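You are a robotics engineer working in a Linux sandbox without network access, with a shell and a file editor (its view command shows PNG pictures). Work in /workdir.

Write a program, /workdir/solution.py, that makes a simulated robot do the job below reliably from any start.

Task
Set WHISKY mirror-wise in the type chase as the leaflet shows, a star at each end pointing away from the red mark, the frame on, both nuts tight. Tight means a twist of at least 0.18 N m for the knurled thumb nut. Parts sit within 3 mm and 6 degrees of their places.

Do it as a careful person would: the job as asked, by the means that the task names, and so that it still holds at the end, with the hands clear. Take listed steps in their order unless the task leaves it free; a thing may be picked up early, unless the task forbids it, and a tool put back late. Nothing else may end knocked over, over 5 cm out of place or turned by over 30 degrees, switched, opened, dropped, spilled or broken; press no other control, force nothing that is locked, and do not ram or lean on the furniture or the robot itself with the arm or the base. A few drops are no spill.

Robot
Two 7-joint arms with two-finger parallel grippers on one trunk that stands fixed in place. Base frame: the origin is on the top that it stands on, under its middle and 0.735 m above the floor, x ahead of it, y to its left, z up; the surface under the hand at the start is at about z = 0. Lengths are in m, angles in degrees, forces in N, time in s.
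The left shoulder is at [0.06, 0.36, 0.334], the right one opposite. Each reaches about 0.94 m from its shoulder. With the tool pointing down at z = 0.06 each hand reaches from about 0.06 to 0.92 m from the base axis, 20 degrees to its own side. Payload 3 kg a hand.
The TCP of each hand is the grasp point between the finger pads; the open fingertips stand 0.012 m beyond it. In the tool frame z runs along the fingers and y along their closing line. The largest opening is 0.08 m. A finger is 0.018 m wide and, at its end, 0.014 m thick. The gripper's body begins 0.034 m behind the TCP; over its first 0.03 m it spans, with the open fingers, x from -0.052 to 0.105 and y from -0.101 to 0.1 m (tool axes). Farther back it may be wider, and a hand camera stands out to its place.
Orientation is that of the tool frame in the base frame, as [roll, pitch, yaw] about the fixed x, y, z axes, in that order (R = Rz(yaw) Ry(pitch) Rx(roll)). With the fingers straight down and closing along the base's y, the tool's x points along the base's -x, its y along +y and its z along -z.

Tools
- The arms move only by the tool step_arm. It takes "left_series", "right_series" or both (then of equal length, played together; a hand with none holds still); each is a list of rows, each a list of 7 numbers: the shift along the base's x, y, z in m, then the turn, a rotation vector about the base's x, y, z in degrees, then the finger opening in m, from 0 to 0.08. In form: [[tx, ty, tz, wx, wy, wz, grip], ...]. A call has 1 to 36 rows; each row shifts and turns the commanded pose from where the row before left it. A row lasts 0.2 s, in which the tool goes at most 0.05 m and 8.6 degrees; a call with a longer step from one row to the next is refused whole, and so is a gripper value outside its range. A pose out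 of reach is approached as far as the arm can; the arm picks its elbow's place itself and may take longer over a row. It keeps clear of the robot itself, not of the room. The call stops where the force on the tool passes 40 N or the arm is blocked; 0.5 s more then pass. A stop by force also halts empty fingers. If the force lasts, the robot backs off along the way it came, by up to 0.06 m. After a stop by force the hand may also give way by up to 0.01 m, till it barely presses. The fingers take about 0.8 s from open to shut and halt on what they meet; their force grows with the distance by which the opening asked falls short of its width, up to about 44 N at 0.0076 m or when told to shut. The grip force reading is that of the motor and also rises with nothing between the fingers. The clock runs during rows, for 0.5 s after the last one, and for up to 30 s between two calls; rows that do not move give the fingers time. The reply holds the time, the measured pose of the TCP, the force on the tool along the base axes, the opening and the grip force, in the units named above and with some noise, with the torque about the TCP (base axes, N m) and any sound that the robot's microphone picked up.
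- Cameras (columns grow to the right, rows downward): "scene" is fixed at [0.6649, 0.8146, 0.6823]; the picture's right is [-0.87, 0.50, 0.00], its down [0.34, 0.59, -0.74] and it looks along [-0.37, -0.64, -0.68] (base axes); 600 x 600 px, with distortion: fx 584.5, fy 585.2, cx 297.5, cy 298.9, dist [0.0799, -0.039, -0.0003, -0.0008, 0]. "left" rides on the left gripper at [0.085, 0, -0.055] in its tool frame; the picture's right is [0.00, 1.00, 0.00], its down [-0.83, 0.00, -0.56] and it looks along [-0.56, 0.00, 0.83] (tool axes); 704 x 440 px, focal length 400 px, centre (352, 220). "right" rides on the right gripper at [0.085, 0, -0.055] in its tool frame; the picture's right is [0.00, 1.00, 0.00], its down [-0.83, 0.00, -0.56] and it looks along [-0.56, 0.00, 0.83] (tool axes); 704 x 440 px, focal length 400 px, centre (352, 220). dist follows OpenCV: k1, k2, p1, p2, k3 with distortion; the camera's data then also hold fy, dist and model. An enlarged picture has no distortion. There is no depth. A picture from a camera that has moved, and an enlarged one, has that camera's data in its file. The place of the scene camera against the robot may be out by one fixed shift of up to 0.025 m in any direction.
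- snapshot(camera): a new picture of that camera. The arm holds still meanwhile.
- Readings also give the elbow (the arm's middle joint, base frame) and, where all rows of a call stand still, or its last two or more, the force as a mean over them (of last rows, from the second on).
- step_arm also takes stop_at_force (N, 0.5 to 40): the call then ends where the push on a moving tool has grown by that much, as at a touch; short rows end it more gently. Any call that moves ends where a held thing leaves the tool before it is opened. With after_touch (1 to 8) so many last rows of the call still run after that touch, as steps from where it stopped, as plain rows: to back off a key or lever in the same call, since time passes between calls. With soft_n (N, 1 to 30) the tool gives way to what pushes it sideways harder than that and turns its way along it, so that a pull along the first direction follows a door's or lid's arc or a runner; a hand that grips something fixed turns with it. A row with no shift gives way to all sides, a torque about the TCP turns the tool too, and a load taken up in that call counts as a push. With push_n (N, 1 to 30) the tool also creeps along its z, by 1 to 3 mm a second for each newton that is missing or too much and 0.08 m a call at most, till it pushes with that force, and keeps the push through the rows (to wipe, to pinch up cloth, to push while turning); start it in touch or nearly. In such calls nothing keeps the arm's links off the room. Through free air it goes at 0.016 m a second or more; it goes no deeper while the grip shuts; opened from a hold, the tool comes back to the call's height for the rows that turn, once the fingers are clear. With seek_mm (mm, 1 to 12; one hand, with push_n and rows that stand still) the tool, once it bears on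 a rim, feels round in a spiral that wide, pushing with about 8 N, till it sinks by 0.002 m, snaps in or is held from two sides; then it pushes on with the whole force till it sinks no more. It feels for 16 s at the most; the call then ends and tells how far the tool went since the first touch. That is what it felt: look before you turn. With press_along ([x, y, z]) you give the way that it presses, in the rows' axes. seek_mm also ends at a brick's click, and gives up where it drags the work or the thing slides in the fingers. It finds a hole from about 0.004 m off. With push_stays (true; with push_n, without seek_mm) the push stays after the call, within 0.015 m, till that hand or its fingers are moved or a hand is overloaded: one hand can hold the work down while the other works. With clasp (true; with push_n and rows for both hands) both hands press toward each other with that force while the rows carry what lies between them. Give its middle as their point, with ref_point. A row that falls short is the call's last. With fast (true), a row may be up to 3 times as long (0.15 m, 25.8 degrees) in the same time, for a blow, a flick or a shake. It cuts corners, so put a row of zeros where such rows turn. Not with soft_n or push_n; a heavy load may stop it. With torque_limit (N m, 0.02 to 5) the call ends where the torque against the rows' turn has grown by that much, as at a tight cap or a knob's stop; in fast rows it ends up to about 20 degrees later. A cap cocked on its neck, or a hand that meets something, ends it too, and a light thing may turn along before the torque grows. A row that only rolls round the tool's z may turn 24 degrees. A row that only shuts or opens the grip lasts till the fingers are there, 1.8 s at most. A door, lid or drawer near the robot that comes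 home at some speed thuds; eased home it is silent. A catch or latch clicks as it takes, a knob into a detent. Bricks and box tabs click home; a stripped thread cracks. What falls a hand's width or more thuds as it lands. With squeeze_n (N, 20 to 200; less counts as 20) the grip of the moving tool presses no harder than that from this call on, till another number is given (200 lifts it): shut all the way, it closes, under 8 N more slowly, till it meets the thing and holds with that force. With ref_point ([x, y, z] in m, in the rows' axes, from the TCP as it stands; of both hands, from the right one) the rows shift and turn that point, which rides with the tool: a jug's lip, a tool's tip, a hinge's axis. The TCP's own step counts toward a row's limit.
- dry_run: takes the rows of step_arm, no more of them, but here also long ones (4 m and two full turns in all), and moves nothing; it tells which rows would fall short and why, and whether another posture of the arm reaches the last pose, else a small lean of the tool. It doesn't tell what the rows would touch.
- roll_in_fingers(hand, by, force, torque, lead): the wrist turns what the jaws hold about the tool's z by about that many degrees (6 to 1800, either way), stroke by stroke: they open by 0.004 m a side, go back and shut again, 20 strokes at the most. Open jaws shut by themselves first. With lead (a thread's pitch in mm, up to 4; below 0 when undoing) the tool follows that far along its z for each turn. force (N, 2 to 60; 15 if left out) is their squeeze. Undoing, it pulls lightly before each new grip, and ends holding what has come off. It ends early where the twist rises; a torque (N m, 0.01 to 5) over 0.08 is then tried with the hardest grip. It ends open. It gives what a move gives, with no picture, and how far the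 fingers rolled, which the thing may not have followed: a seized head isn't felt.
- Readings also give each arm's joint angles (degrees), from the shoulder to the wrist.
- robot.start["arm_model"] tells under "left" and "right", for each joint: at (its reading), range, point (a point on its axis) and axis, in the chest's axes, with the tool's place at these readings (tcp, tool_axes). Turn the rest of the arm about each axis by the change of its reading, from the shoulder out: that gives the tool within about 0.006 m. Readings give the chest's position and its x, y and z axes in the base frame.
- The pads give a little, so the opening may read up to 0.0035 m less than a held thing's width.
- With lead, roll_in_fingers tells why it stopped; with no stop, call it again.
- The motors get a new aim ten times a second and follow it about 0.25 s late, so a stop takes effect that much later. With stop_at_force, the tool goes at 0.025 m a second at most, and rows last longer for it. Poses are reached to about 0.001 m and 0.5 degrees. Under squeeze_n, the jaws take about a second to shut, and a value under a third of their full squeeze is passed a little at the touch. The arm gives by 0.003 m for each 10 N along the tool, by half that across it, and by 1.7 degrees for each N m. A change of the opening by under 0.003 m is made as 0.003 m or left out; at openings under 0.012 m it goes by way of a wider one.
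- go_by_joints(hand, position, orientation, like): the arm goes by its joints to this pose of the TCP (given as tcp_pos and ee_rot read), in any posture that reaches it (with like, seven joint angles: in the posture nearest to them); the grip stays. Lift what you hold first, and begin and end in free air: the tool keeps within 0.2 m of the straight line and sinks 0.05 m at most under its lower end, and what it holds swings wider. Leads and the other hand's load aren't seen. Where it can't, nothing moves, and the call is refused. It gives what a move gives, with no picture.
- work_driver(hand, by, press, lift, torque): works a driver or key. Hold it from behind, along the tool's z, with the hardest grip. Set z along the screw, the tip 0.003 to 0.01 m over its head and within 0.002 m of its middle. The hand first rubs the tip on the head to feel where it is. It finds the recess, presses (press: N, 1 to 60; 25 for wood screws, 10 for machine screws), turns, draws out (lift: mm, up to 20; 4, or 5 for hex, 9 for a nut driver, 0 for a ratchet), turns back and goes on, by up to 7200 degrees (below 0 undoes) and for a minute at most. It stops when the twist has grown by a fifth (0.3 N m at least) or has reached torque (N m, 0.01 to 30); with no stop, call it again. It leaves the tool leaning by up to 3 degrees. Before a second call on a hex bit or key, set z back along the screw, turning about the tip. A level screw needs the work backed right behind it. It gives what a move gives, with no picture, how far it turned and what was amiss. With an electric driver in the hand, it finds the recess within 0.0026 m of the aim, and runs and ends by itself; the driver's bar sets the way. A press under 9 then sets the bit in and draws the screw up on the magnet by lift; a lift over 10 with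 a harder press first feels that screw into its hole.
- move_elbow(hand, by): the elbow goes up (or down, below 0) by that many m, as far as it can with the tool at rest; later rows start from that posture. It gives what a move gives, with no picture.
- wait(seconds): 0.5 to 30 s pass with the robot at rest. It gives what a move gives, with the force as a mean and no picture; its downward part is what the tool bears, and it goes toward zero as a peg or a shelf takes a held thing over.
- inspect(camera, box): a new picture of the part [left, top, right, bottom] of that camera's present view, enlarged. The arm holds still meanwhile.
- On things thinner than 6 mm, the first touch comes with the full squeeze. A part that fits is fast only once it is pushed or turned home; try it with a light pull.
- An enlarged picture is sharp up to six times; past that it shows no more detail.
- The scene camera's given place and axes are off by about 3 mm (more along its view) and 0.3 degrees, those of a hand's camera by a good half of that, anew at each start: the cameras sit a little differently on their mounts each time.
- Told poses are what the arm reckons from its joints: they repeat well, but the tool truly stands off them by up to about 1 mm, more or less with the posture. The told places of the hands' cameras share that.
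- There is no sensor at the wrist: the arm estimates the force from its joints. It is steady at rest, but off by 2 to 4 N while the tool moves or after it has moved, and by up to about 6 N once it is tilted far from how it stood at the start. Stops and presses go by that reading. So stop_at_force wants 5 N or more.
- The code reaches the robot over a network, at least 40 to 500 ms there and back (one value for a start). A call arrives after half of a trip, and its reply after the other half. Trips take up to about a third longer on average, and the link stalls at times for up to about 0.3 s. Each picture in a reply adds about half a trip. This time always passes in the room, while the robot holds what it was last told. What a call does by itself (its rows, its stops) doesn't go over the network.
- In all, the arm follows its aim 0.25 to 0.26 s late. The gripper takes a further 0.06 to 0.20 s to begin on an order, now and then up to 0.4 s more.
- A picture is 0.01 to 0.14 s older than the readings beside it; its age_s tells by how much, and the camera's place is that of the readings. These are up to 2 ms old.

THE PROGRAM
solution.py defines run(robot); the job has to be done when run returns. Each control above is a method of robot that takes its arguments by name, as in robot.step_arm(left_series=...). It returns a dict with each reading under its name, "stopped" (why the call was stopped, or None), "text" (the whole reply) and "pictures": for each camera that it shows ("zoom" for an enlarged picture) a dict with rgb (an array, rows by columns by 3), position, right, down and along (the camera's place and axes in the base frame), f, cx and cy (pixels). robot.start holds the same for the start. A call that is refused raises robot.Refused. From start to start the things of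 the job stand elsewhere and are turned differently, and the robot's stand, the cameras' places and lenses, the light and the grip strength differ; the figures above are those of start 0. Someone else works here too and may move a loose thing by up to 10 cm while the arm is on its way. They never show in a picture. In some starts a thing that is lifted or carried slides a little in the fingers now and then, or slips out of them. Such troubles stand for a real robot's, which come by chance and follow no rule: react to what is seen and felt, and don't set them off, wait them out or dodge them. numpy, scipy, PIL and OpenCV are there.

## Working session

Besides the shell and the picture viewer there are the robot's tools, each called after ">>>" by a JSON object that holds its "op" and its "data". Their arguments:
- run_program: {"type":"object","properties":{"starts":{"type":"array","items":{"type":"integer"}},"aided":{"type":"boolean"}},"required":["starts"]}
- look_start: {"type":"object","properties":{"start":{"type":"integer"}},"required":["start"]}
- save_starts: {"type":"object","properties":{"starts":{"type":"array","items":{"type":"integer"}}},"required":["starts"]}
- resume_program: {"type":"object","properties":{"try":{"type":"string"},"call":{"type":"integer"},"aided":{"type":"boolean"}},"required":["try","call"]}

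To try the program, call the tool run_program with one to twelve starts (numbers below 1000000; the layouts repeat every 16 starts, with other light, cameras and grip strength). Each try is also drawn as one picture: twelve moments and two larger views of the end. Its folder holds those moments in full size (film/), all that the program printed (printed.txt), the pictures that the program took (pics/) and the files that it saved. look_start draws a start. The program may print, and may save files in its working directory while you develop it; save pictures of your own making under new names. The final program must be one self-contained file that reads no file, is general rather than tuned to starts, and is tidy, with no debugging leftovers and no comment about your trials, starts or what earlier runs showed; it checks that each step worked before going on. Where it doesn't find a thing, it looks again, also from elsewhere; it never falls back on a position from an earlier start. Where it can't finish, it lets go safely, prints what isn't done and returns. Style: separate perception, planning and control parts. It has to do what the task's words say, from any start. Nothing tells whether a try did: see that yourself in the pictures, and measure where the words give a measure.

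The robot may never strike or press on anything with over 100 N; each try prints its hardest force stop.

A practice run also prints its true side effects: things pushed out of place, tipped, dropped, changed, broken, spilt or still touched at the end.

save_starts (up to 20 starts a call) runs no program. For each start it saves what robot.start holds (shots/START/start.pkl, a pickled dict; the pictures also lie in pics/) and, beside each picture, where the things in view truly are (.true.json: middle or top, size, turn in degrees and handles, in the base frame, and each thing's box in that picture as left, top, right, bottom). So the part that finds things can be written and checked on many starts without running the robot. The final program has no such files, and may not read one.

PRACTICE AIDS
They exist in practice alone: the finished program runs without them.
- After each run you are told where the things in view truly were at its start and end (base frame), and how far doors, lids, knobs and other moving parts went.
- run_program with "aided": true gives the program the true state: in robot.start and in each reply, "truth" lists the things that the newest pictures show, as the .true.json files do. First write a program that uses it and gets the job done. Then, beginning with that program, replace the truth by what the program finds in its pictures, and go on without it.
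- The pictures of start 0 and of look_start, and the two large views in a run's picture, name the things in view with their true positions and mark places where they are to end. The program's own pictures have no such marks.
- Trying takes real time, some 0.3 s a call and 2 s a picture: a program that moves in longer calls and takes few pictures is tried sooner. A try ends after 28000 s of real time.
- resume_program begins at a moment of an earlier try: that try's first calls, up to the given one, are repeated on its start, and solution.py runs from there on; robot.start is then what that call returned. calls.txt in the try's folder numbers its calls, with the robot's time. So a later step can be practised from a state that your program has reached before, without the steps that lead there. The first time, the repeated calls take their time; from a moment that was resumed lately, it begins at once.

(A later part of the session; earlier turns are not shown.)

```bash
cd /workdir && cat src/a_head.py src/b_perception.py
```

```text
"""Set WHISKY mirror-wise in the type chase, put the frame on and tighten both nuts.

The file has five parts: geometry, perception, planning, control and the job itself.
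Lengths are in mm and angles in degrees, except where the robot is spoken to. A pose is a
4 x 4 matrix. A part's origin is the middle of its underside. The chase's y axis points away
from the red mark, and a type's y axis points to the top of its glyph.
"""
from collections import Counter, namedtuple
from contextlib import suppress
from dataclasses import dataclass, replace
from functools import lru_cache
from itertools import chain, islice, product

import cv2
import numpy as np
from scipy.spatial.transform import Rotation

# ======================================================================================
# Geometry
# ======================================================================================

CHASE = (269.8, 59.8, 22.0)
POCKET = (174.4, 27.7)
POCKET_FLOOR = 11.0
TAB = (79.5, 22.0, 9.3)
MARK = (7.35, -27.35, -16.8)    # the red triangle: half its width, y of its base and of its tip
STUD_X, STUD_TOP = 113.0, 43.0
FRAME = (264.0, 44.0, 8.0)
WINDOW = (176.0, 22.0)
FRAME_HOLE = 3.85
FRAME_SEAT, NUT_SEAT = 22.5, 30.5
REST = (190.0, 60.0, 14.0)
NUT_RADIUS, NUT_HEIGHT, NUT_PITCH = 13.5, 13.0, 1.0
NUT_FACE, NUT_BORE = 12.8, 3.92      # radii on its top
NUT_COLLAR = (7.2, 4.3)              # radius and height of what is under its knurl
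TYPE_WIDTH = {"star": 23.1, "W": 29.3, "H": 24.7, "I": 14.1, "S": 17.1, "K": 21.6, "Y": 20.1}
BODY_DEPTH, BODY_TOP, GLYPH_TOP = 20.0, 36.0, 38.0
FOOT_DEPTH, FOOT_TOP = 25.8, 12.0
LEAFLET_WIDTH, LEAFLET_LENGTH, LEAFLET_LEAN = 420.0, 320.0, 35.0

# The leaflet's order of setting: from right to left as seen from the red mark.
LINE = ("star", "W", "H", "I", "S", "K", "Y", "star")

# The turn after which a part looks and fits the same again, where that is less than a full one.
PERIOD = {"H": 180, "I": 180, "S": 180, "frame": 180, "nut": 30}


def mirrored(half):
    return half + [(-x, y) for x, y in reversed(half) if x != 0]


def half_turned(half):
    return half + [(-x, -y) for x, y in half]


# Outlines of the glyphs as they look on the types from above, counter-clockwise.
GLYPHS = {
    "star": mirrored([(0, -4.1), (5, -7.4), (3.3, -1.6), (8.1, 2.1), (2.1, 2.2), (0, 7.9)]),
    "W": mirrored([(0, 1.4), (4.1, -7.7), (5.1, -8.5), (6.3, -8.2), (6.8, -7.5), (12, 6.2),
                   (13.5, 6.2), (13.5, 8), (8, 8), (8, 6.2), (8.8, 6.2), (5.3, -3.2),
                   (1.3, 5.5), (0.5, 6.3)]),
    "H": mirrored([(6.1, -1.5), (6.1, -6.2), (4.85, -6.2), (4.85, -8), (10.3, -8), (10.3, -6.2),
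                   (9, -6.2), (9, 6.2), (10.3, 6.2), (10.3, 8), (4.85, 8), (4.85, 6.2),
                   (6.1, 6.2), (6.1, 1.5)]),
    "I": mirrored([(2.75, -8), (2.75, -6.2), (1.45, -6.2), (1.45, 6.2), (2.75, 6.2), (2.75, 8)]),
    "S": half_turned([(-0.3, 8.2), (-2, 8), (-3.6, 7.4), (-5.2, 6.1), (-5.7, 5.2), (-3.4, 3.6),
                      (-2.1, 4.9), (-0.2, 5.4), (1.1, 5.2), (2.9, 4.3), (3.2, 3.7), (3.2, 3),
                      (2, 1.8), (-2.1, 1.2), (-4.7, -0.2), (-5.9, -1.7), (-6.2, -3.7),
                      (-5.7, -5.4), (-3.8, -7.2), (-1.6, -8.1)]),
    "K": [(-9.8, 8), (-9.8, 6.2), (-7.9, 6.2), (-1, 1.1), (-8.2, -6.2), (-9.8, -6.2), (-9.8, -8),
          (-4.4, -8), (-4.3, -6.4), (1.5, -0.6), (4.6, -2.8), (4.6, -6.2), (3.3, -6.2), (3.3, -8),
          (8.8, -8), (8.8, -6.2), (7.5, -6.2), (7.5, 6.2), (8.8, 6.2), (8.8, 8), (3.3, 8),
          (3.3, 6.2), (4.6, 6.2), (4.6, 0.8), (-4.1, 6.8), (-4.4, 8)],
    "Y": mirrored([(2.75, -8), (2.75, -6.2), (1.5, -6.2), (1.5, -0.6), (7.4, 6.2), (9, 6.2),
                   (9, 8), (3.6, 8), (3.6, 6.2), (0, 2.2)]),
}

# A box, given by its pose and by its lowest and highest corner in that pose's axes.
Box = namedtuple("Box", "pose low high")


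@dataclass(eq=False)
class Part:
    """A thing of the job: a glyph's name, "nut", "frame", "chase", "rest" or "leaflet".

    Members are parts that go with it; their poses are in its axes.
    """
    kind: str
    pose: np.ndarray
    score: float = 1.0
    members: tuple = ()


def pose_of(x=0.0, y=0.0, z=0.0, roll=0.0, pitch=0.0, yaw=0.0):
    pose = np.eye(4)
    pose[:3, :3] = Rotation.from_euler("xyz", [roll, pitch, yaw], degrees=True).as_matrix()
    pose[:3, 3] = x, y, z
    return pose


def inverse(pose):
    return np.linalg.inv(pose)


def transform(pose, points):
    return np.asarray(points, float) @ pose[:3, :3].T + pose[:3, 3]


def raised(pose, height):
    return pose_of(z=height) @ pose


def at_height(pose, z):
    return raised(pose, z - pose[2, 3])


def yaw_of(pose):
    return np.degrees(np.arctan2(pose[1, 0], pose[0, 0]))


def tilt_of(pose):
    return np.degrees(np.arccos(np.clip(pose[2, 2], -1, 1)))


def wrap(angle):
    return (angle + 180.0) % 360.0 - 180.0


def apart(a, b):
    """Level distance between two poses."""
    return np.linalg.norm(a[:2, 3] - b[:2, 3])


def turn_between(a, b):
    return abs(wrap(yaw_of(a) - yaw_of(b)))


def difference(start, end):
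    """Shift and rotation vector, in the base's axes, that lead from one pose to another."""
    turn = Rotation.from_matrix(end[:3, :3] @ start[:3, :3].T).as_rotvec(degrees=True)
    return np.r_[end[:3, 3] - start[:3, 3], turn]


def stepped(pose, step):
    """The pose after a shift and a rotation vector in the base's axes."""
    result = pose.copy()
    result[:3, :3] = Rotation.from_rotvec(step[3:], degrees=True).as_matrix() @ pose[:3, :3]
    result[:3, 3] += step[:3]
    return result


def block(pose, length, width, top, bottom=0.0, x=0.0, y=0.0):
    return Box(pose, np.array([x - length / 2, y - width / 2, bottom]),
               np.array([x + length / 2, y + width / 2, top]))


def walls(pose, size, hole):
    """The four blocks round an oblong hole."""
    (length, width, height), (end, rail) = size, (np.array(size[:2]) - hole) / 2
    return [box for side in (-1, 1) for box in (
        block(pose, length, rail, height, y=side * (width - rail) / 2),
        block(pose, end, width, height, x=side * (length - end) / 2))]


def corners_of(box, margin=0.0):
    return transform(box.pose, list(product(*zip(box.low - margin, box.high + margin))))


def members_of(part):
    """A part's members in the base frame."""
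    return [Part(member.kind, part.pose @ member.pose) for member in part.members]


def twins_of(part):
    """All the poses that describe a part equally well."""
    return [part.pose @ pose_of(yaw=yaw) for yaw in range(0, 360, PERIOD.get(part.kind, 360))]


def boxes_of(part):
    """The room that a part takes up."""
    pose = part.pose
    if part.kind == "chase":
        return [*walls(pose, CHASE, POCKET), block(pose, *CHASE[:2], POCKET_FLOOR),
                block(pose, *TAB, y=(CHASE[1] + TAB[1]) / 2),
                block(pose, 6, 6, STUD_TOP, x=STUD_X), block(pose, 6, 6, STUD_TOP, x=-STUD_X)]
    if part.kind == "frame":
        return walls(pose, FRAME, WINDOW)
    if part.kind == "rest":
        return [block(pose, REST[0], 20, REST[2])] + [
            block(pose, 12, REST[1], REST[2], x=side * (REST[0] / 2 - 6)) for side in (-1, 1)]
    if part.kind == "nut":
        return [block(pose, 2 * NUT_RADIUS, 2 * NUT_RADIUS, NUT_HEIGHT)]
    if part.kind == "leaflet":
        sheet = pose @ pose_of(roll=-LEAFLET_LEAN)
        return [block(sheet, LEAFLET_WIDTH, 150, LEAFLET_LENGTH, y=75)]
    width = TYPE_WIDTH[part.kind]
    return [block(pose, width, BODY_DEPTH, BODY_TOP), block(pose, width, FOOT_DEPTH, FOOT_TOP)]


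def all_boxes(parts):
    return [box for part in parts for box in boxes_of(part)]


def is_fallen(part):
    return tilt_of(part.pose) > 4


def finger_boxes(tool, opening):
    """The room that the two fingers take up."""
    return [box for side in (-1, 1) for box in (
        block(tool, 18, 14, 12, -7, y=side * (opening / 2 + 7)),
        block(tool, 20, 20, -7, -20, y=side * (opening / 2 + 10)),
        block(tool, 21, 26, -20, -36, y=side * (opening / 2 + 13)))]
# ======================================================================================
# Perception
# ======================================================================================

UP = (0.0, 0.0, 1.0)
BRIGHT, DARK, EITHER = 1, -1, 0

# The outcome of an edge fit. For each of the six freedoms, support is the share of the
# telling edges that was found in the pictures.
Fit = namedtuple("Fit", "pose support matches")


class View:
    """A picture with its camera. The mount corrects the camera's told pose."""

    def __init__(self, picture, mount, hidden_by=()):
        axes = np.column_stack([picture["right"], picture["down"], picture["along"]])
        self.told = np.eye(4)
        self.told[:3, :3] = Rotation.from_matrix(axes).as_matrix()
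        self.told[:3, 3] = 1000 * np.asarray(picture["position"])
        self.mount = mount
        self.focal = picture["f"]
        self.centre = np.array([picture["cx"], picture["cy"]]) - 0.5
        self.image = cv2.GaussianBlur(np.asarray(picture["rgb"], np.float32), (0, 0), 0.7)
        self.hidden_by = list(hidden_by)

    @property
    def pose(self):
        return self.told @ self.mount

    def project(self, points):
        """Pixels and depths of points in the base frame."""
        local = transform(inverse(self.pose), points)
        depth = np.maximum(local[..., 2], 1e-3)
        return local[..., :2] / depth[..., None] * self.focal + self.centre, depth

    def shows(self, points, boxes=(), border=2):
        """Which points lie in the picture with no box before them."""
        pixels, _ = self.project(points)
        size = np.array(self.image.shape[1::-1])
        free = np.all((pixels >= border) & (pixels <= size - 1 - border), axis=-1)
        for box in [*self.hidden_by, *boxes]:
            to_box = inverse(box.pose)
            eye = transform(to_box, self.pose[:3, 3])
            ray = transform(to_box, points) - eye
            ray[np.abs(ray) < 1e-9] = 1e-9
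            a, b = (box.low + 0.3 - eye) / ray, (box.high - 0.3 - eye) / ray
            enter, leave = np.minimum(a, b).max(axis=-1), np.maximum(a, b).min(axis=-1)
            free &= ~((enter < leave) & (enter < 1) & (leave > 0))
        return free

    def sample(self, pixels):
        return cv2.remap(self.image, pixels.astype(np.float32), None, cv2.INTER_LINEAR,
                         borderMode=cv2.BORDER_REPLICATE)

    def rectify(self, grid, boxes=()):
        """The colours at a grid of points, and where they are valid."""
        pixels, depth = self.project(grid)
        cell = np.linalg.norm(grid[0, 1] - grid[0, 0]) * self.focal / np.median(depth)
        image = cv2.GaussianBlur(self.image, (0, 0), cell / 3) if 2 < cell < 60 else self.image
        colours = cv2.remap(image, pixels.astype(np.float32), None, cv2.INTER_LINEAR,
                            borderMode=cv2.BORDER_REPLICATE)
        return colours, self.shows(grid, boxes)


def grid_on(plane, half_x, half_y, step):
    """Points on a pose's x-y plane; x grows with the column and y with the row."""
    nx, ny = int(half_x / step), int(half_y / step)
    x, y = np.meshgrid(np.arange(-nx, nx + 1) * step, np.arange(-ny, ny + 1) * step)
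    return transform(plane, np.stack([x, y, np.zeros_like(x)], axis=-1))


# ---- Wire models. A row holds a point, its edge's direction, the side from which the edge
# ---- can be seen, and whether the face to its left is the brighter or the darker one.

def edge(start, end, facing=UP, shade=EITHER, spacing=3.0, trim=0.5):
    start, end = np.array(start, float), np.array(end, float)
    length = np.linalg.norm(end - start)
    count = max(1, round(length / spacing))
    along = trim + (np.arange(count) + 0.5) / count * (length - 2 * trim)
    way = (end - start) / length
    return np.array([[*(start + s * way), *way, *facing, shade] for s in along])


def rectangle(length, width, z, shade=EITHER, spacing=4.0):
    corners = [(sx * length / 2, sy * width / 2, z)
               for sx, sy in ((-1, -1), (1, -1), (1, 1), (-1, 1))]
    return np.vstack([edge(corners[i - 1], corners[i], UP, shade, spacing / (2 - i % 2))
                      for i in range(4)])


def circle(x, radius, z, shade=EITHER, count=16):
    turn = np.arange(count) * 2 * np.pi / count
    return np.array([[x + radius * c, radius * s, z, -s, c, 0, *UP, shade]
                     for c, s in zip(np.cos(turn), np.sin(turn))])


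def glyph_edges(kind):
    """The bright relief against the black top: its base on the near side, its top beyond."""
    outline, rows = GLYPHS[kind], []
    for a, b in zip(outline, outline[1:] + outline[:1]):
        if np.hypot(b[0] - a[0], b[1] - a[1]) > 1.5:
            out = np.array([b[1] - a[1], a[0] - b[0], 0.0])
            rows += [edge((*a, BODY_TOP), (*b, BODY_TOP), out, BRIGHT, 1.5, 0.3),
                     edge((*a, GLYPH_TOP), (*b, GLYPH_TOP), -out, BRIGHT, 1.5, 0.3)]
    return np.vstack(rows)


def type_edges(kind):
    half, rows = TYPE_WIDTH[kind] / 2, []
    for side, end in product((-1, 1), (-1, 1)):
        x, facing = side * half, (side, 0, 0)
        rows += [edge((x, end * BODY_DEPTH / 2, FOOT_TOP + 2),
                      (x, end * BODY_DEPTH / 2, BODY_TOP - 1), facing),
                 edge((x, end * FOOT_DEPTH / 2, 1), (x, end * FOOT_DEPTH / 2, FOOT_TOP - 1), facing),
                 edge((x, 0, 0.2), (x, end * (FOOT_DEPTH / 2 - 1), 0.2), facing, spacing=1.5)]
    top = rectangle(2 * half, BODY_DEPTH, BODY_TOP, DARK, 2.5)
    return np.vstack([glyph_edges(kind), top, *rows])


def chase_edges():
    end, near, far, top = CHASE[0] / 2, CHASE[1] / 2, CHASE[1] / 2 + TAB[1], CHASE[2]
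    mark = [(-MARK[0], MARK[1], top), (MARK[0], MARK[1], top), (0, MARK[2], top)]
    tab = [(side * TAB[0] / 2, y, TAB[2])
           for side, y in ((1, near), (1, far), (-1, far), (-1, near))]
    rows = [rectangle(*CHASE[:2], top), rectangle(*POCKET, top)]
    rows += [edge(a, b, trim=1.5) for a, b in zip(tab, tab[1:])]
    rows += [edge(mark[i - 1], mark[i], spacing=1.5, trim=1) for i in range(3)]
    for side in (-1, 1):
        face = [(side * end, y, z) for y, z in ((-near, top), (-near, 0), (near, 0), (near, top))]
        rows += [edge(a, b, (side, 0, 0), trim=1.5) for a, b in zip(face, face[1:])]
        rows += [circle(side * STUD_X, 2, STUD_TOP, count=8)]
    return np.vstack(rows)


def frame_edges():
    top = FRAME[2]
    return np.vstack([rectangle(*FRAME[:2], top), rectangle(*WINDOW, top),
                      circle(STUD_X, FRAME_HOLE, top), circle(-STUD_X, FRAME_HOLE, top)])


def nut_edges():
    knurl = circle(0, NUT_RADIUS, NUT_COLLAR[1], count=32)
    knurl[:, 6:9] = knurl[:, :3] * (1, 1, 0)
    return np.vstack([circle(0, NUT_FACE, NUT_HEIGHT, count=48),
                      circle(0, NUT_BORE, NUT_HEIGHT, count=24), knurl])


def leaflet_edges():
    half, lean = LEAFLET_WIDTH / 2, pose_of(roll=-LEAFLET_LEAN)
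    corners = transform(lean, [(-half, 0, 200), (-half, 0, 3), (half, 0, 3), (half, 0, 200)])
< truncated lines 365-594 >
...y([(0, 0), (1, 0), (0, 1), (1, 1)]) * size - view.centre) / view.focal
    rays = np.column_stack([rays, np.ones(4)]) @ view.pose[:3, :3].T
    eye = view.pose[:3, 3]
    drop = eye[2] - z
    reach = rays[:, :2] * drop / np.maximum(-rays[:, 2:], np.linalg.norm(rays[:, :2], axis=1)[:, None] / 1.6)
    low, high = reach.min(axis=0), reach.max(axis=0)
    return grid_on(pose_of(*(eye[:2] + (low + high) / 2), z), *((high - low) / 2 + 2 * step), step)


def disc(radius, inner=-1.0):
    span = np.arange(-int(radius), int(radius) + 1)
    distance = np.hypot(*np.meshgrid(span, span))
    shape = ((distance <= radius) & (distance > inner)).astype(np.float32)
    return shape / shape.sum()


def mean_over(image, kernel):
    return cv2.filter2D(image, -1, kernel, borderType=cv2.BORDER_REPLICATE)


def find_types(view, base=0.0):
    """The upright types in a view."""
    grid = ground_of(view, base + GLYPH_TOP - 0.7, 1.0)
    colours, valid = view.rectify(grid)
    level = np.log(colours[..., :2].mean(axis=2) + 8)
    detail = np.abs(level - cv2.GaussianBlur(level, (0, 0), 2.0))
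    busy = mean_over(np.minimum(detail, 0.3), disc(8)) * valid
    found = [read_glyph(view, *grid[spot][:2], base) for spot in peaks_of(busy, 5, 0.05)]
    fits = [(part, fit_edges([view], part, (1.5, 1.5, 0, 0, 0, 5), blur=0.35))
            for part in distinct(found) if part.score > 0.72]
    return [Part(part.kind, fit.pose, part.score + fit.support[:2].mean())
            for part, fit in fits if fit.support[:2].min() > 0.38]


def tints(colours):
    """How much bluer and how much redder than the wooden top each colour is."""
    red, green, blue = np.moveaxis(np.log(colours + 4), -1, 0)
    return blue - red, red - green


def find_nuts(view, base=0.0):
    """The nuts in a view: even grey discs with a dark bore and an edge all round."""
    grid = ground_of(view, base + NUT_HEIGHT, 1.0)
    colours, valid = view.rectify(grid)
    level = np.log(colours.mean(axis=2) + 8)
    ring = disc(10.5, 5.0)
    face = mean_over(level, ring)
    rough = np.sqrt(np.maximum(mean_over(level ** 2, ring) - face ** 2, 0))
    bore = face - mean_over(level, disc(2.0))
    grey = (mean_over(tints(colours)[0], ring) > -0.55) & (bore > 0.6) & (rough < 0.25)
    score = bore / (rough + 0.08) * grey * (mean_over(valid.astype(np.float32), disc(12)) > 0.97)
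    found = []
    for spot in peaks_of(score.astype(np.float32), 8, 2.0, 8):
        guess = Part("nut", pose_of(*grid[spot][:2], base))
        fit = fit_edges([view], guess, (1.5, 1.5, 0, 0, 0, 0), blur=0.6)
        found.append(Part("nut", fit.pose, float(fit.support[:2].min())))
    return distinct([part for part in found if part.score > 0.5])


def distinct(parts, gap=12.0):
    """Of the parts found at one place, the best."""
    kept = []
    for part in sorted(parts, key=lambda part: -part.score):
        if all(apart(part.pose, other.pose) > gap for other in kept):
            kept.append(part)
    return kept


def top_view(views, z, step):
    """The views joined on a level grid; each cell comes from the steepest view of it."""
    corners = np.vstack([ground_of(view, z, 50)[::1, ::1].reshape(-1, 3) for view in views])
    low, high = corners.min(axis=0), corners.max(axis=0)
    grid = grid_on(pose_of(*(low + high) / 2), *((high - low) / 2)[:2], step)
    joined, nearest = np.zeros(grid.shape, np.float32), np.full(grid.shape[:2], np.inf)
    for view in views:
        colours, valid = view.rectify(grid)
        slant = np.linalg.norm(grid[..., :2] - view.pose[:2, 3], axis=-1) / view.pose[2, 3]
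        better = valid & (slant < nearest)
        joined[better], nearest[better] = colours[better], slant[better]
    return grid, joined, np.isfinite(nearest)


def find_shape(grid, likeness, valid, inside, outside, turns):
    """Where outlines lie best: likeness is to be high in the one set and low in the other."""
    step = np.linalg.norm(grid[0, 1] - grid[0, 0])
    half = int(np.linalg.norm(np.vstack(inside + outside), axis=1).max() / step) + 1
    signed = ((likeness - 0.5) * valid).astype(np.float32)
    best, pose = -np.inf, None
    for yaw in turns:
        high, low = (sum(filled(outline, yaw, half, step) for outline in outlines)
                     for outlines in (inside, outside))
        score = cv2.filter2D(signed, -1, high / high.sum() - low / low.sum(),
                             borderType=cv2.BORDER_CONSTANT)
        spot = np.unravel_index(score.argmax(), score.shape)
        if score[spot] > best:
            best, pose = float(score[spot]), pose_of(*grid[spot][:2], yaw=yaw)
    return pose, best


def material_maps(views, z, step=3.0):
    """A level grid, where it is seen, and how grey, how red and how light each cell is."""
    grid, colours, valid = top_view(views, z, step)
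    cool, red = tints(colours)
    light = np.log(colours.mean(axis=2) + 4)
    warm = valid & (cool <= np.median(cool[valid]))
    return (grid, valid, np.clip((cool - np.median(cool[warm]) - 0.2) / 0.3, 0, 1),
            np.clip((red - np.median(red[warm]) - 0.25) / 0.25, 0, 1), light - np.median(light[warm]))


def find_chase(views):
    """The chase: a grey bar with a tab on one side and the red mark on the other."""
    grid, valid, grey, red, _ = material_maps(views, CHASE[2])
    length, width = CHASE[:2]
    inside = [oblong(length - 6, 6, y=side * (width / 2 - 4)) for side in (-1, 1)]
    outside = [oblong(length, 8, y=side * (width / 2 + 8)) for side in (-1, 1)]
    outside += 3 * [oblong(8, width, x=side * (length / 2 + 8)) for side in (-1, 1)]
    inside += 3 * [oblong(8, width - 6, x=side * (length / 2 - 6)) for side in (-1, 1)]
    pose, score = find_shape(grid, grey, valid, inside, outside, range(0, 180, 3))
    fit = fit_edges(views, Part("chase", pose), (6, 6, 0, 0, 0, 2.5), blur=0.6)
    poses = [fit.pose, fit.pose @ pose_of(yaw=180)]
    marks = [redness(views, transform(pose, [(0, -24.5, CHASE[2])])) for pose in poses]
    if score < 0.45 or abs(marks[0] - marks[1]) < 0.3:
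        return None
    return Part("chase", poses[int(np.argmax(marks))], score)


def confirm(views, part):
    """A part at its corrected pose if it is still about where it was, or None."""
    fit = fit_edges(views, part, (6, 6, 0, 0, 0, 2.5), blur=0.6)
    return replace(part, pose=fit.pose) if min(fit.support[:2]) > 0.3 else None


def redness(views, points):
    """The mean redness at some points, over the views that show them."""
    seen = [tints(view.sample(view.project(points)[0][None]))[1][0][view.shows(points)]
            for view in views]
    seen = np.concatenate(seen)
    return float(seen.mean()) if len(seen) else 0.0


def find_frame(views):
    """The frame: an orange bar with a long window, on its rest or on the top."""
    grid, valid, _, red, _ = material_maps(views, REST[2] + FRAME[2])
    length, width = FRAME[:2]
    inside = [oblong(length - 4, 7, y=side * 16.5) for side in (-1, 1)]
    inside += [oblong(36, width - 4, x=side * 111) for side in (-1, 1)]
    outside = [oblong(length, 8, y=side * (width / 2 + 9)) for side in (-1, 1)]
    outside += 3 * [oblong(8, width, x=side * (length / 2 + 9)) for side in (-1, 1)]
    pose, score = find_shape(grid, red, valid, inside, outside, range(0, 180, 3))
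    if score < 0.5:
        return None
    fits = [fit_edges(views, Part("frame", raised(pose, base)), (8, 8, 0, 0, 0, 2.5), blur=0.6)
            for base in (REST[2], 0.0)]
    return Part("frame", max(fits, key=lambda fit: fit.support[:2].sum()).pose, score)


def find_leaflet(views):
    """The leaflet, by the line along which its white sheet stands on the wood."""
    grid, valid, grey, _, light = material_maps(views, 0.0, 4.0)
    paper = grey * np.clip((light + 0.6) / 0.3, 0, 1)
    inside = [oblong(LEAFLET_WIDTH - 10, 10, y=9)]
    outside = [oblong(LEAFLET_WIDTH, 12, y=-10)]
    outside += 3 * [oblong(24, 10, x=side * (LEAFLET_WIDTH / 2 + 22), y=9) for side in (-1, 1)]
    pose, score = find_shape(grid, paper, valid, inside, outside, range(0, 360, 3))
    if score < 0.5:
        return None
    return Part("leaflet", fit_edges(views, Part("leaflet", pose), (12, 8, 0, 0, 0, 2.5), blur=1.0).pose, score)


# ---- Finding things that have fallen, and may lie in any way

class Outlines:
    """The edges in a view that the known parts do not explain."""
    DIRECTIONS = 12

    def __init__(self, view, known):
        self.view = view
        level = 16 * np.sqrt(view.image + 8)
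        slopes = np.stack([cv2.Sobel(level, cv2.CV_32F, *order) for order in ((1, 0), (0, 1))])
        channel = np.linalg.norm(slopes, axis=0).argmax(axis=2)[None, ..., None]
        dx, dy = np.take_along_axis(slopes, channel, axis=3)[..., 0]
        least = max(16.0, 3 * np.median(np.hypot(dx, dy)))
        edges = cv2.Canny(dx.astype(np.int16), dy.astype(np.int16), least, 1.8 * least, L2gradient=True)
        for part in known:
            if part.kind == "chase":    # things may lie on it, so only its own lines are wiped
                for pixel in view.project(transform(part.pose, edges_of("chase")[:, :3]))[0]:
                    cv2.circle(edges, np.clip(pixel, -9, 9999).astype(int), 4, 0, -1)
            else:
                for box in boxes_of(part):
                    pixels = np.clip(view.project(corners_of(box, 2.0))[0], -9999, 9999)
                    cv2.fillConvexPoly(edges, cv2.convexHull(pixels.astype(np.int32)), 0)
        self.edges, self.angle = edges > 0, np.arctan2(dx, -dy)
        self.distances = np.array([cv2.distanceTransform(
            np.uint8(~self.edges | (np.abs(np.cos(self.angle - angle)) < 0.95)), cv2.DIST_L2, 3)
            for angle in np.arange(self.DIRECTIONS) * np.pi / self.DIRECTIONS], np.float16)

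    def clutter(self, grid):
        """At points of a level grid: how much edge lies round them in the rarer direction."""
        spread = 14 * self.view.focal / self.view.pose[2, 3] / 4
        waves = self.edges[..., None] * np.dstack([np.ones_like(self.angle), np.cos(2 * self.angle),
                                                   np.sin(2 * self.angle)])
        waves = cv2.resize(waves, None, fx=0.25, fy=0.25, interpolation=cv2.INTER_AREA)
        waves = cv2.GaussianBlur(waves, (0, 0), spread)
        amount = waves[..., 0] - np.linalg.norm(waves[..., 1:], axis=2)
        pixels = (self.view.project(grid)[0] / 4).astype(np.float32)
        return cv2.remap(amount, pixels, None, cv2.INTER_LINEAR)

    def match(self, rows, poses, blur):
        """For each pose of a wire model: how much of it lies on edges, and how much is in view."""
        local = (inverse(self.view.pose) @ poses).astype(np.float32)
        points, way, facing = (local[:, :3, :3] @ rows[:, i:i + 3].T.astype(np.float32) for i in (0, 3, 6))
        points += local[:, :3, 3:]
        depth = points[:, 2]
        rays = points / depth[:, None]
        tangent = way[:, :2] - rays[:, :2] * way[:, 2:]
        weight = np.clip(-4 * np.sum(facing * rays, axis=1), 0, 1) * np.linalg.norm(tangent, axis=1)
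        direction = np.rint(np.arctan2(tangent[:, 1], tangent[:, 0]) / np.pi * self.DIRECTIONS).astype(int)
        column, row = (np.clip(np.rint(rays[:, i] * self.view.focal + self.view.centre[i]), 0,
                               self.edges.shape[1 - i] - 1).astype(int) for i in (0, 1))
        miss = self.distances[direction % self.DIRECTIONS, row, column] * depth / self.view.focal
        return np.sum(weight / (1 + (miss / blur) ** 2), axis=1), weight.sum(axis=1)


def middle_of(kind):
    return np.array([0, 0, {"frame": FRAME[2], "nut": NUT_HEIGHT}.get(kind, GLYPH_TOP) / 2])


def jolted(poses, kind, shift, turn, random):
    """Poses moved by chance; each turns about the part's middle."""
    result, middle = poses.copy(), middle_of(kind)
    size = random.random((len(poses), 1)) + 0.15
    turns = Rotation.from_rotvec(random.normal(size=(len(poses), 3)) * size * turn, degrees=True)
    result[:, :3, :3] = poses[:, :3, :3] @ turns.as_matrix()
    result[:, :3, 3] += (poses - result)[:, :3, :3] @ middle
    result[:, :3, 3] += random.normal(size=(len(poses), 3)) * size * shift
    return result


def search_pose(outlines, kind, poses):
    """From many guesses, climb to the pose that lays most of a part's outline on edges."""
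    random, rows = np.random.default_rng(0), edges_all_round(kind)
    turn = np.array([4.0, 0.7, 0.7]) if kind == "frame" else 4.0

    def rate(poses, blur):
        hit, seen = np.sum([one.match(rows, poses, blur) for one in outlines], axis=0)
        sunk = np.maximum(-2 - (poses[:, 2, :3] @ rows[:, :3].T).min(axis=1) - poses[:, 2, 3], 0)
        return hit - (0.4 + 0.1 * sunk) * seen, hit / seen

    for count, blur in ((160, 3), (120, 2.5), (90, 2), (60, 1.6), (40, 1.3), (25, 1), (12, 0.8), (6, 0.7), (3, 0.7)):
        poses = poses[np.argsort(-rate(poses, blur)[0])[:count]]
        for _ in range(2):
            broods = jolted(np.repeat(poses, 600 // count + 6, 0), kind, 0.6 * blur, turn * blur, random)
            broods = np.concatenate([poses[:, None], broods.reshape(count, -1, 4, 4)], axis=1)
            scores = rate(broods.reshape(-1, 4, 4), blur)[0].reshape(count, -1)
            poses = broods[range(count), scores.argmax(axis=1)]
    scores, shares = rate(poses, blur)
    return Part(kind, poses[scores.argmax()], float(shares[scores.argmax()]))


def guesses_at(kind, spot, count=3000):
    """Poses by chance round a spot; half of them lie flat on one side or another."""
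    random = np.random.default_rng(0)
    angles = np.column_stack([random.choice([0, 90, 180, 270], (count, 2)), random.uniform(0, 360, count)])
    poses = np.tile(np.eye(4), (count, 1, 1))
    poses[:, :3, :3] = Rotation.from_euler("zxz", angles, degrees=True).as_matrix()
    poses[::2, :3, :3] = Rotation.random(count // 2, random_state=0).as_matrix()
    middles = np.column_stack([random.normal(spot[:2], 4, (count, 2)), random.uniform(6, 42, count)])
    poses[:, :3, 3] = middles - poses[:, :3, :3] @ middle_of(kind)
    return poses


def find_fallen(views, known, kinds, is_likely):
    """Parts of some kinds at places where the views show something that is not known."""
    outlines = [Outlines(view, known) for view in views]
    chase = next(part.pose for part in known if part.kind == "chase")
    grid = grid_on(at_height(chase, 18), 500, 400, 3.0)
    seen = np.array([view.shows(grid, border=30) for view in views])
    clutter = np.sum([one.clutter(grid) for one in outlines] * seen, axis=0) / (seen.sum(axis=0) + 0.3)
    spots = [grid[peak] for peak in peaks_of(clutter.astype(np.float32), 5, 0.01)]
    found = []
    for spot in islice(filter(is_likely, spots), len(kinds) + 4):
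        near = sorted((one for one in outlines if one.view.shows(spot, border=30)),
                      key=lambda one: np.linalg.norm(one.view.pose[:3, 3] - spot))
        found += [search_pose(near[:3], kind, guesses_at(kind, spot)) for kind in set(kinds)]
    return found
```

```bash
cd /workdir && sed -n 150,385p src/b_perception.py
```

```text
    half, lean = LEAFLET_WIDTH / 2, pose_of(roll=-LEAFLET_LEAN)
    corners = transform(lean, [(-half, 0, 200), (-half, 0, 3), (half, 0, 3), (half, 0, 200)])
    return np.vstack([edge(a, b, spacing=8) for a, b in zip(corners, corners[1:])])


def face_edges(box):
    """The outlines of a box's six faces."""
    rows = []
    for axis, side in product(range(3), (0, 1)):
        ends = np.array([box.low, box.high])
        corners = [ends[np.roll((side, a, b), axis), range(3)]
                   for a, b in ((0, 0), (1, 0), (1, 1), (0, 1))]
        facing = np.eye(3)[axis] * (2 * side - 1)
        rows += [edge(corners[i - 1], corners[i], facing, spacing=5) for i in range(4)]
    return np.vstack(rows)


@lru_cache(maxsize=None)
def edges_all_round(kind):
    """The wire model of a part that may lie in any way."""
    if kind == "frame":
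        return frame_edges()[::2]
    if kind == "nut":
        under = np.vstack([circle(0, NUT_BORE, 0, count=10), circle(0, NUT_COLLAR[0], 0),
                           circle(0, NUT_RADIUS, NUT_COLLAR[1], count=24)])
        under[:, 8] = -1
        rims = np.vstack([circle(0, NUT_RADIUS, z, count=24) for z in (NUT_COLLAR[1], NUT_HEIGHT)]
                         + [circle(0, NUT_COLLAR[0], 0)])
        rims[:, 6:9] = rims[:, :3] * (1, 1, 0) / np.linalg.norm(rims[:, :2], axis=1, keepdims=True)
        return np.vstack([circle(0, NUT_FACE, NUT_HEIGHT, count=24),
                          circle(0, NUT_BORE, NUT_HEIGHT, count=10), under, rims])
    origin, width = np.eye(4), TYPE_WIDTH[kind]
    body = face_edges(block(origin, width, BODY_DEPTH, BODY_TOP, FOOT_TOP))
    foot = face_edges(block(origin, width, FOOT_DEPTH, FOOT_TOP))
    outline = [(*corner, GLYPH_TOP) for corner in GLYPHS[kind]]
    glyph = [edge(a, b, spacing=5) for a, b in zip(outline, outline[1:] + outline[:1])
             if np.linalg.norm(np.subtract(a, b)) > 4]
    return np.vstack([body[body[:, 8] >= 0], foot[foot[:, 8] <= 0], *glyph])


@lru_cache(maxsize=None)
def edges_of(kind):
    makers = {"chase": chase_edges, "frame": frame_edges, "nut": nut_edges,
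              "leaflet": leaflet_edges}
    return makers[kind]() if kind in makers else type_edges(kind)


def model_of(part):
    """The wire model of a part with its members."""
    rows = [edges_all_round(part.kind) if tilt_of(part.pose) > 45 else edges_of(part.kind)]
    for member in part.members:
        own, turn = edges_of(member.kind), member.pose[:3, :3].T
        rows.append(np.hstack([transform(member.pose, own[:, :3]), own[:, 3:6] @ turn,
                               own[:, 6:9] @ turn, own[:, 9:]]))
    return np.vstack(rows)


# ---- Fitting a wire model to the edges in pictures

def edge_profiles(view, part, spread, boxes, steps):
    """Edge strength across each visible point of the model, and how the pose moves it."""
    rows = model_of(part)
    turn = part.pose[:3, :3]
    points, way = transform(part.pose, rows[:, :3]), rows[:, 3:6] @ turn.T
    faces_eye = np.sum((rows[:, 6:9] @ turn.T) * (view.pose[:3, 3] - points), axis=1) > 0
    own = [] if part.kind in ("nut", "leaflet") else boxes_of(part)
    own += [box for member in members_of(part) for box in boxes_of(member)]
    seen = faces_eye & view.shows(points, [*own, *boxes], border=4)
    if not seen.any():
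        return None
    rows, points, way = rows[seen], points[seen], way[seen]
    pixels, depth = view.project(points)
    tangent = view.project(points + 0.1 * way)[0] - pixels
    tangent /= np.linalg.norm(tangent, axis=1, keepdims=True) + 1e-9
    normal = np.column_stack([tangent[:, 1], -tangent[:, 0]])
    per_mm = view.focal / depth
    slopes = np.column_stack([
        np.sum((view.project(transform(part.pose @ pose_of(*nudge), rows[:, :3]))[0] - pixels)
               * normal, axis=1) / per_mm / 0.01 for nudge in 0.01 * np.eye(6)])
    reach = np.max(np.linalg.norm(slopes * spread, axis=1)) + 1.0
    offsets = np.linspace(-reach, reach, steps)
    across = pixels[:, None] + (offsets * per_mm[:, None])[..., None] * normal[:, None]
    change = sum(view.sample(across + k * tangent[:, None] + 0.7 * normal[:, None])
                 - view.sample(across + k * tangent[:, None] - 0.7 * normal[:, None])
                 for k in (-2, -1, 0, 1, 2)) / 7
    strength = np.linalg.norm(change, axis=2) / np.sqrt(3)
    strength[change.sum(axis=2) * rows[:, 9:] < 0] = 0
    left, mid, right = strength[:, :-2], strength[:, 1:-1], strength[:, 2:]
    weight = np.where((mid > left) & (mid >= right), mid ** 2 / (mid ** 2 + 3.0 ** 2), 0)
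    bend = np.minimum(left - 2 * mid + right, -1e-6)
    place = offsets[1:-1] + np.clip((left - right) / (2 * bend), -1, 1) * (offsets[1] - offsets[0])
    best = np.argsort(-weight, axis=1)[:, :12]
    return dict(local=rows[:, :3], pixels=pixels, normal=normal, per_mm=per_mm, slopes=slopes,
                place=np.take_along_axis(place, best, 1), weight=np.take_along_axis(weight, best, 1))


def agreement(found, moves, blur):
    """For each move of the pose and each point: how well an edge lies at the moved point."""
    miss = (moves @ found["slopes"].T)[..., None] - found["place"]
    return found["weight"] * np.exp(-0.5 * (miss / blur) ** 2)


def best_move(found, spread, blur):
    """Search the whole spread for the move that lays most points on edges."""
    random = np.random.default_rng(0)
    reach = np.abs(found["place"]).max()
    offsets = np.linspace(-reach, reach, 161)
    width = max(blur, reach / 5)
    moves = np.vstack([np.zeros(6), random.uniform(-1, 1, (1500, 6)) * spread])
    scale = np.sqrt(np.mean(found["slopes"] ** 2, axis=0)) + 1e-9
    rows = np.arange(len(found["slopes"]))
    for _ in range(5):
        miss = offsets[:, None, None] - found["place"]
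        table = (found["weight"] * np.exp(-0.5 * (miss / width) ** 2)).max(axis=2)
        index = np.rint((moves @ found["slopes"].T + reach) / (offsets[1] - offsets[0]))
        score = table[np.clip(index, 0, 160).astype(int), rows].sum(axis=1)
        leaders = moves[np.argsort(-score)[:40]]
        scatter = random.normal(size=(1000, 6)) * np.minimum(width / scale, spread)
        scatter *= random.random((1000, 6)) < 0.5
        moves = np.vstack([leaders, np.clip(np.repeat(leaders, 25, 0) + scatter, -spread, spread)])
        width = max(blur, width * 0.6)
    return moves[0]


def fit_edges(views, part, spread, boxes=(), blur=0.25):
    """Move a part, by up to spread along and about its own axes, onto its edges in the views."""
    spread = np.asarray(spread, float)
    pose, support, matches = part.pose, np.zeros(6), []
    for coarse in (True, False):
        each = [(view, edge_profiles(view, replace(part, pose=pose), spread * coarse, boxes,
                                     160 if coarse else 40)) for view in views]
        each = [(view, one) for view, one in each if one]
        if not each:
            return Fit(pose, np.zeros(6), [])
        found = {key: np.concatenate([one[key] for _, one in each]) for key in each[0][1]}
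        slopes, rows = found["slopes"], np.arange(len(found["slopes"]))
        move = best_move(found, spread, blur) if coarse else np.zeros(6)
        stiffness = np.diag((blur / np.maximum(spread, 1e-6)) ** 2)
        for width in blur * np.array([2, 1.5, 1, 1, 1]):
            fits = agreement(found, move, width)
            weight, place = fits.max(axis=1), found["place"][rows, fits.argmax(axis=1)]
            move = np.linalg.solve(slopes.T * weight @ slopes + stiffness, slopes.T @ (weight * place))
        pose = pose @ pose_of(*move)
        support = weight @ slopes ** 2 / (np.sum(slopes ** 2, axis=0) + 1.0)
        targets = found["pixels"] + (place * found["per_mm"])[:, None] * found["normal"]
        ends = np.cumsum([len(one["local"]) for _, one in each])[:-1]
        pieces = [np.split(column, ends) for column in (
            found["local"], targets, found["normal"] / found["per_mm"][:, None], weight)]
        matches = list(zip([view for view, _ in each], *pieces))
    return Fit(pose, support, matches)


def calibrate(fits, pose, mount):
    """The camera's mount and the part's pose that explain fits made from several sides."""
    values = np.zeros(9)

    def misses(values):
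        rows = [values[3:] * (0.3, 0.3, 0.3, 2.5, 2.5, 2.5)]
        for view, local, targets, normal, weight in (m for fit in fits for m in fit.matches):
            view.mount = mount @ pose_of(*values[3:])
            placed = transform(pose @ pose_of(*values[:2], yaw=values[2]), local)
            rows.append(np.sqrt(weight) * np.sum((view.project(placed)[0] - targets) * normal, 1))
        return np.concatenate(rows)

    for _ in range(3):
        now = misses(values)
        slopes = np.column_stack([(misses(values + 0.01 * e) - now) / 0.01 for e in np.eye(9)])
        values -= np.linalg.lstsq(slopes, now, rcond=None)[0]
    return mount @ pose_of(*values[3:]), pose @ pose_of(*values[:2], yaw=values[2])


# ---- Finding things in pictures from above

def peaks_of(image, radius, least, most=60):
    """Rows and columns of an image's local maxima, highest first."""
    top = cv2.dilate(image, np.ones((2 * radius + 1,) * 2, np.uint8))
    rows, columns = np.nonzero((image == top) & (image > least))
    order = np.argsort(-image[rows, columns])[:most]
    return list(zip(rows[order], columns[order]))


def filled(outline, yaw, half, step):
    """A turned outline, drawn smoothly on a square grid."""
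    size, fine = 2 * half + 1, 8
    points = transform(pose_of(yaw=yaw), [(x, y, 0) for x, y in outline])[:, :2]
    canvas = np.zeros((size * fine, size * fine), np.uint8)
    cv2.fillPoly(canvas, [np.rint(((points / step + half + 0.5) * fine - 0.5) * 16).astype(np.int32)],
                 255, shift=4)
    return cv2.resize(canvas, (size, size), interpolation=cv2.INTER_AREA).astype(np.float32) / 255


def oblong(length, width, x=0.0, y=0.0):
    return [(x + sx * length / 2, y + sy * width / 2)
            for sx, sy in ((-1, -1), (1, -1), (1, 1), (-1, 1))]


@lru_cache(maxsize=None)
def glyph_bank():
    """Each glyph on its black top at every turn, on a 1 mm grid, ready for correlation."""
    labels, patterns, masks = [], [], []
    for kind, outline in GLYPHS.items():
        for yaw in range(0, PERIOD.get(kind, 360), 6):
            mask = filled(oblong(TYPE_WIDTH[kind] - 1.5, BODY_DEPTH - 1), yaw, 17, 1.0).ravel()
            pattern = cv2.GaussianBlur(filled(outline, yaw, 17, 1.0), (0, 0), 0.7).ravel()
            pattern = pattern - pattern @ mask / mask.sum()
            labels.append((kind, yaw))
            patterns.append(pattern * mask / np.sqrt(pattern ** 2 @ mask))
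            masks.append(mask)
    return labels, np.array(patterns), np.array(masks)


def read_glyph(view, x, y, base=0.0, reach=5):
    """The type that best explains the picture round a place; it stands at the height base."""
    grid = grid_on(pose_of(x, y, base + GLYPH_TOP - 0.7), 17 + reach, 17 + reach, 1.0)
    colours, valid = view.rectify(grid)
    grey = np.sqrt(colours[..., :2].mean(axis=2))
    patches = np.lib.stride_tricks.sliding_window_view(grey - grey.mean(), (35, 35)).reshape(-1, 35 * 35)
    labels, patterns, masks = glyph_bank()
    spread = patches ** 2 @ masks.T - (patches @ masks.T) ** 2 / masks.sum(axis=1)
    scores = patches @ patterns.T / np.sqrt(spread + 0.05 * masks.sum(axis=1))
    place, best = np.unravel_index(scores.argmax(), scores.shape)
    row, column = divmod(place, 2 * reach + 1)
    whole = valid[row + 9:row + 26, column + 9:column + 26].all()
    kind, yaw = labels[best]
    return Part(kind, pose_of(x + column - reach, y + row - reach, base, yaw=yaw),
                float(scores[place, best]) * whole)


def ground_of(view, z, step):
    """A grid at the height z that covers the near part of what a view shows."""
    size = np.array(view.image.shape[1::-1])
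    rays = (np.array([(0, 0), (1, 0), (0, 1), (1, 1)]) * size - view.centre) / view.focal
    rays = np.column_stack([rays, np.ones(4)]) @ view.pose[:3, :3].T
    eye = view.pose[:3, 3]
    drop = eye[2] - z
    reach = rays[:, :2] * drop / np.maximum(-rays[:, 2:], np.linalg.norm(rays[:, :2], axis=1)[:, None] / 1.6)
```

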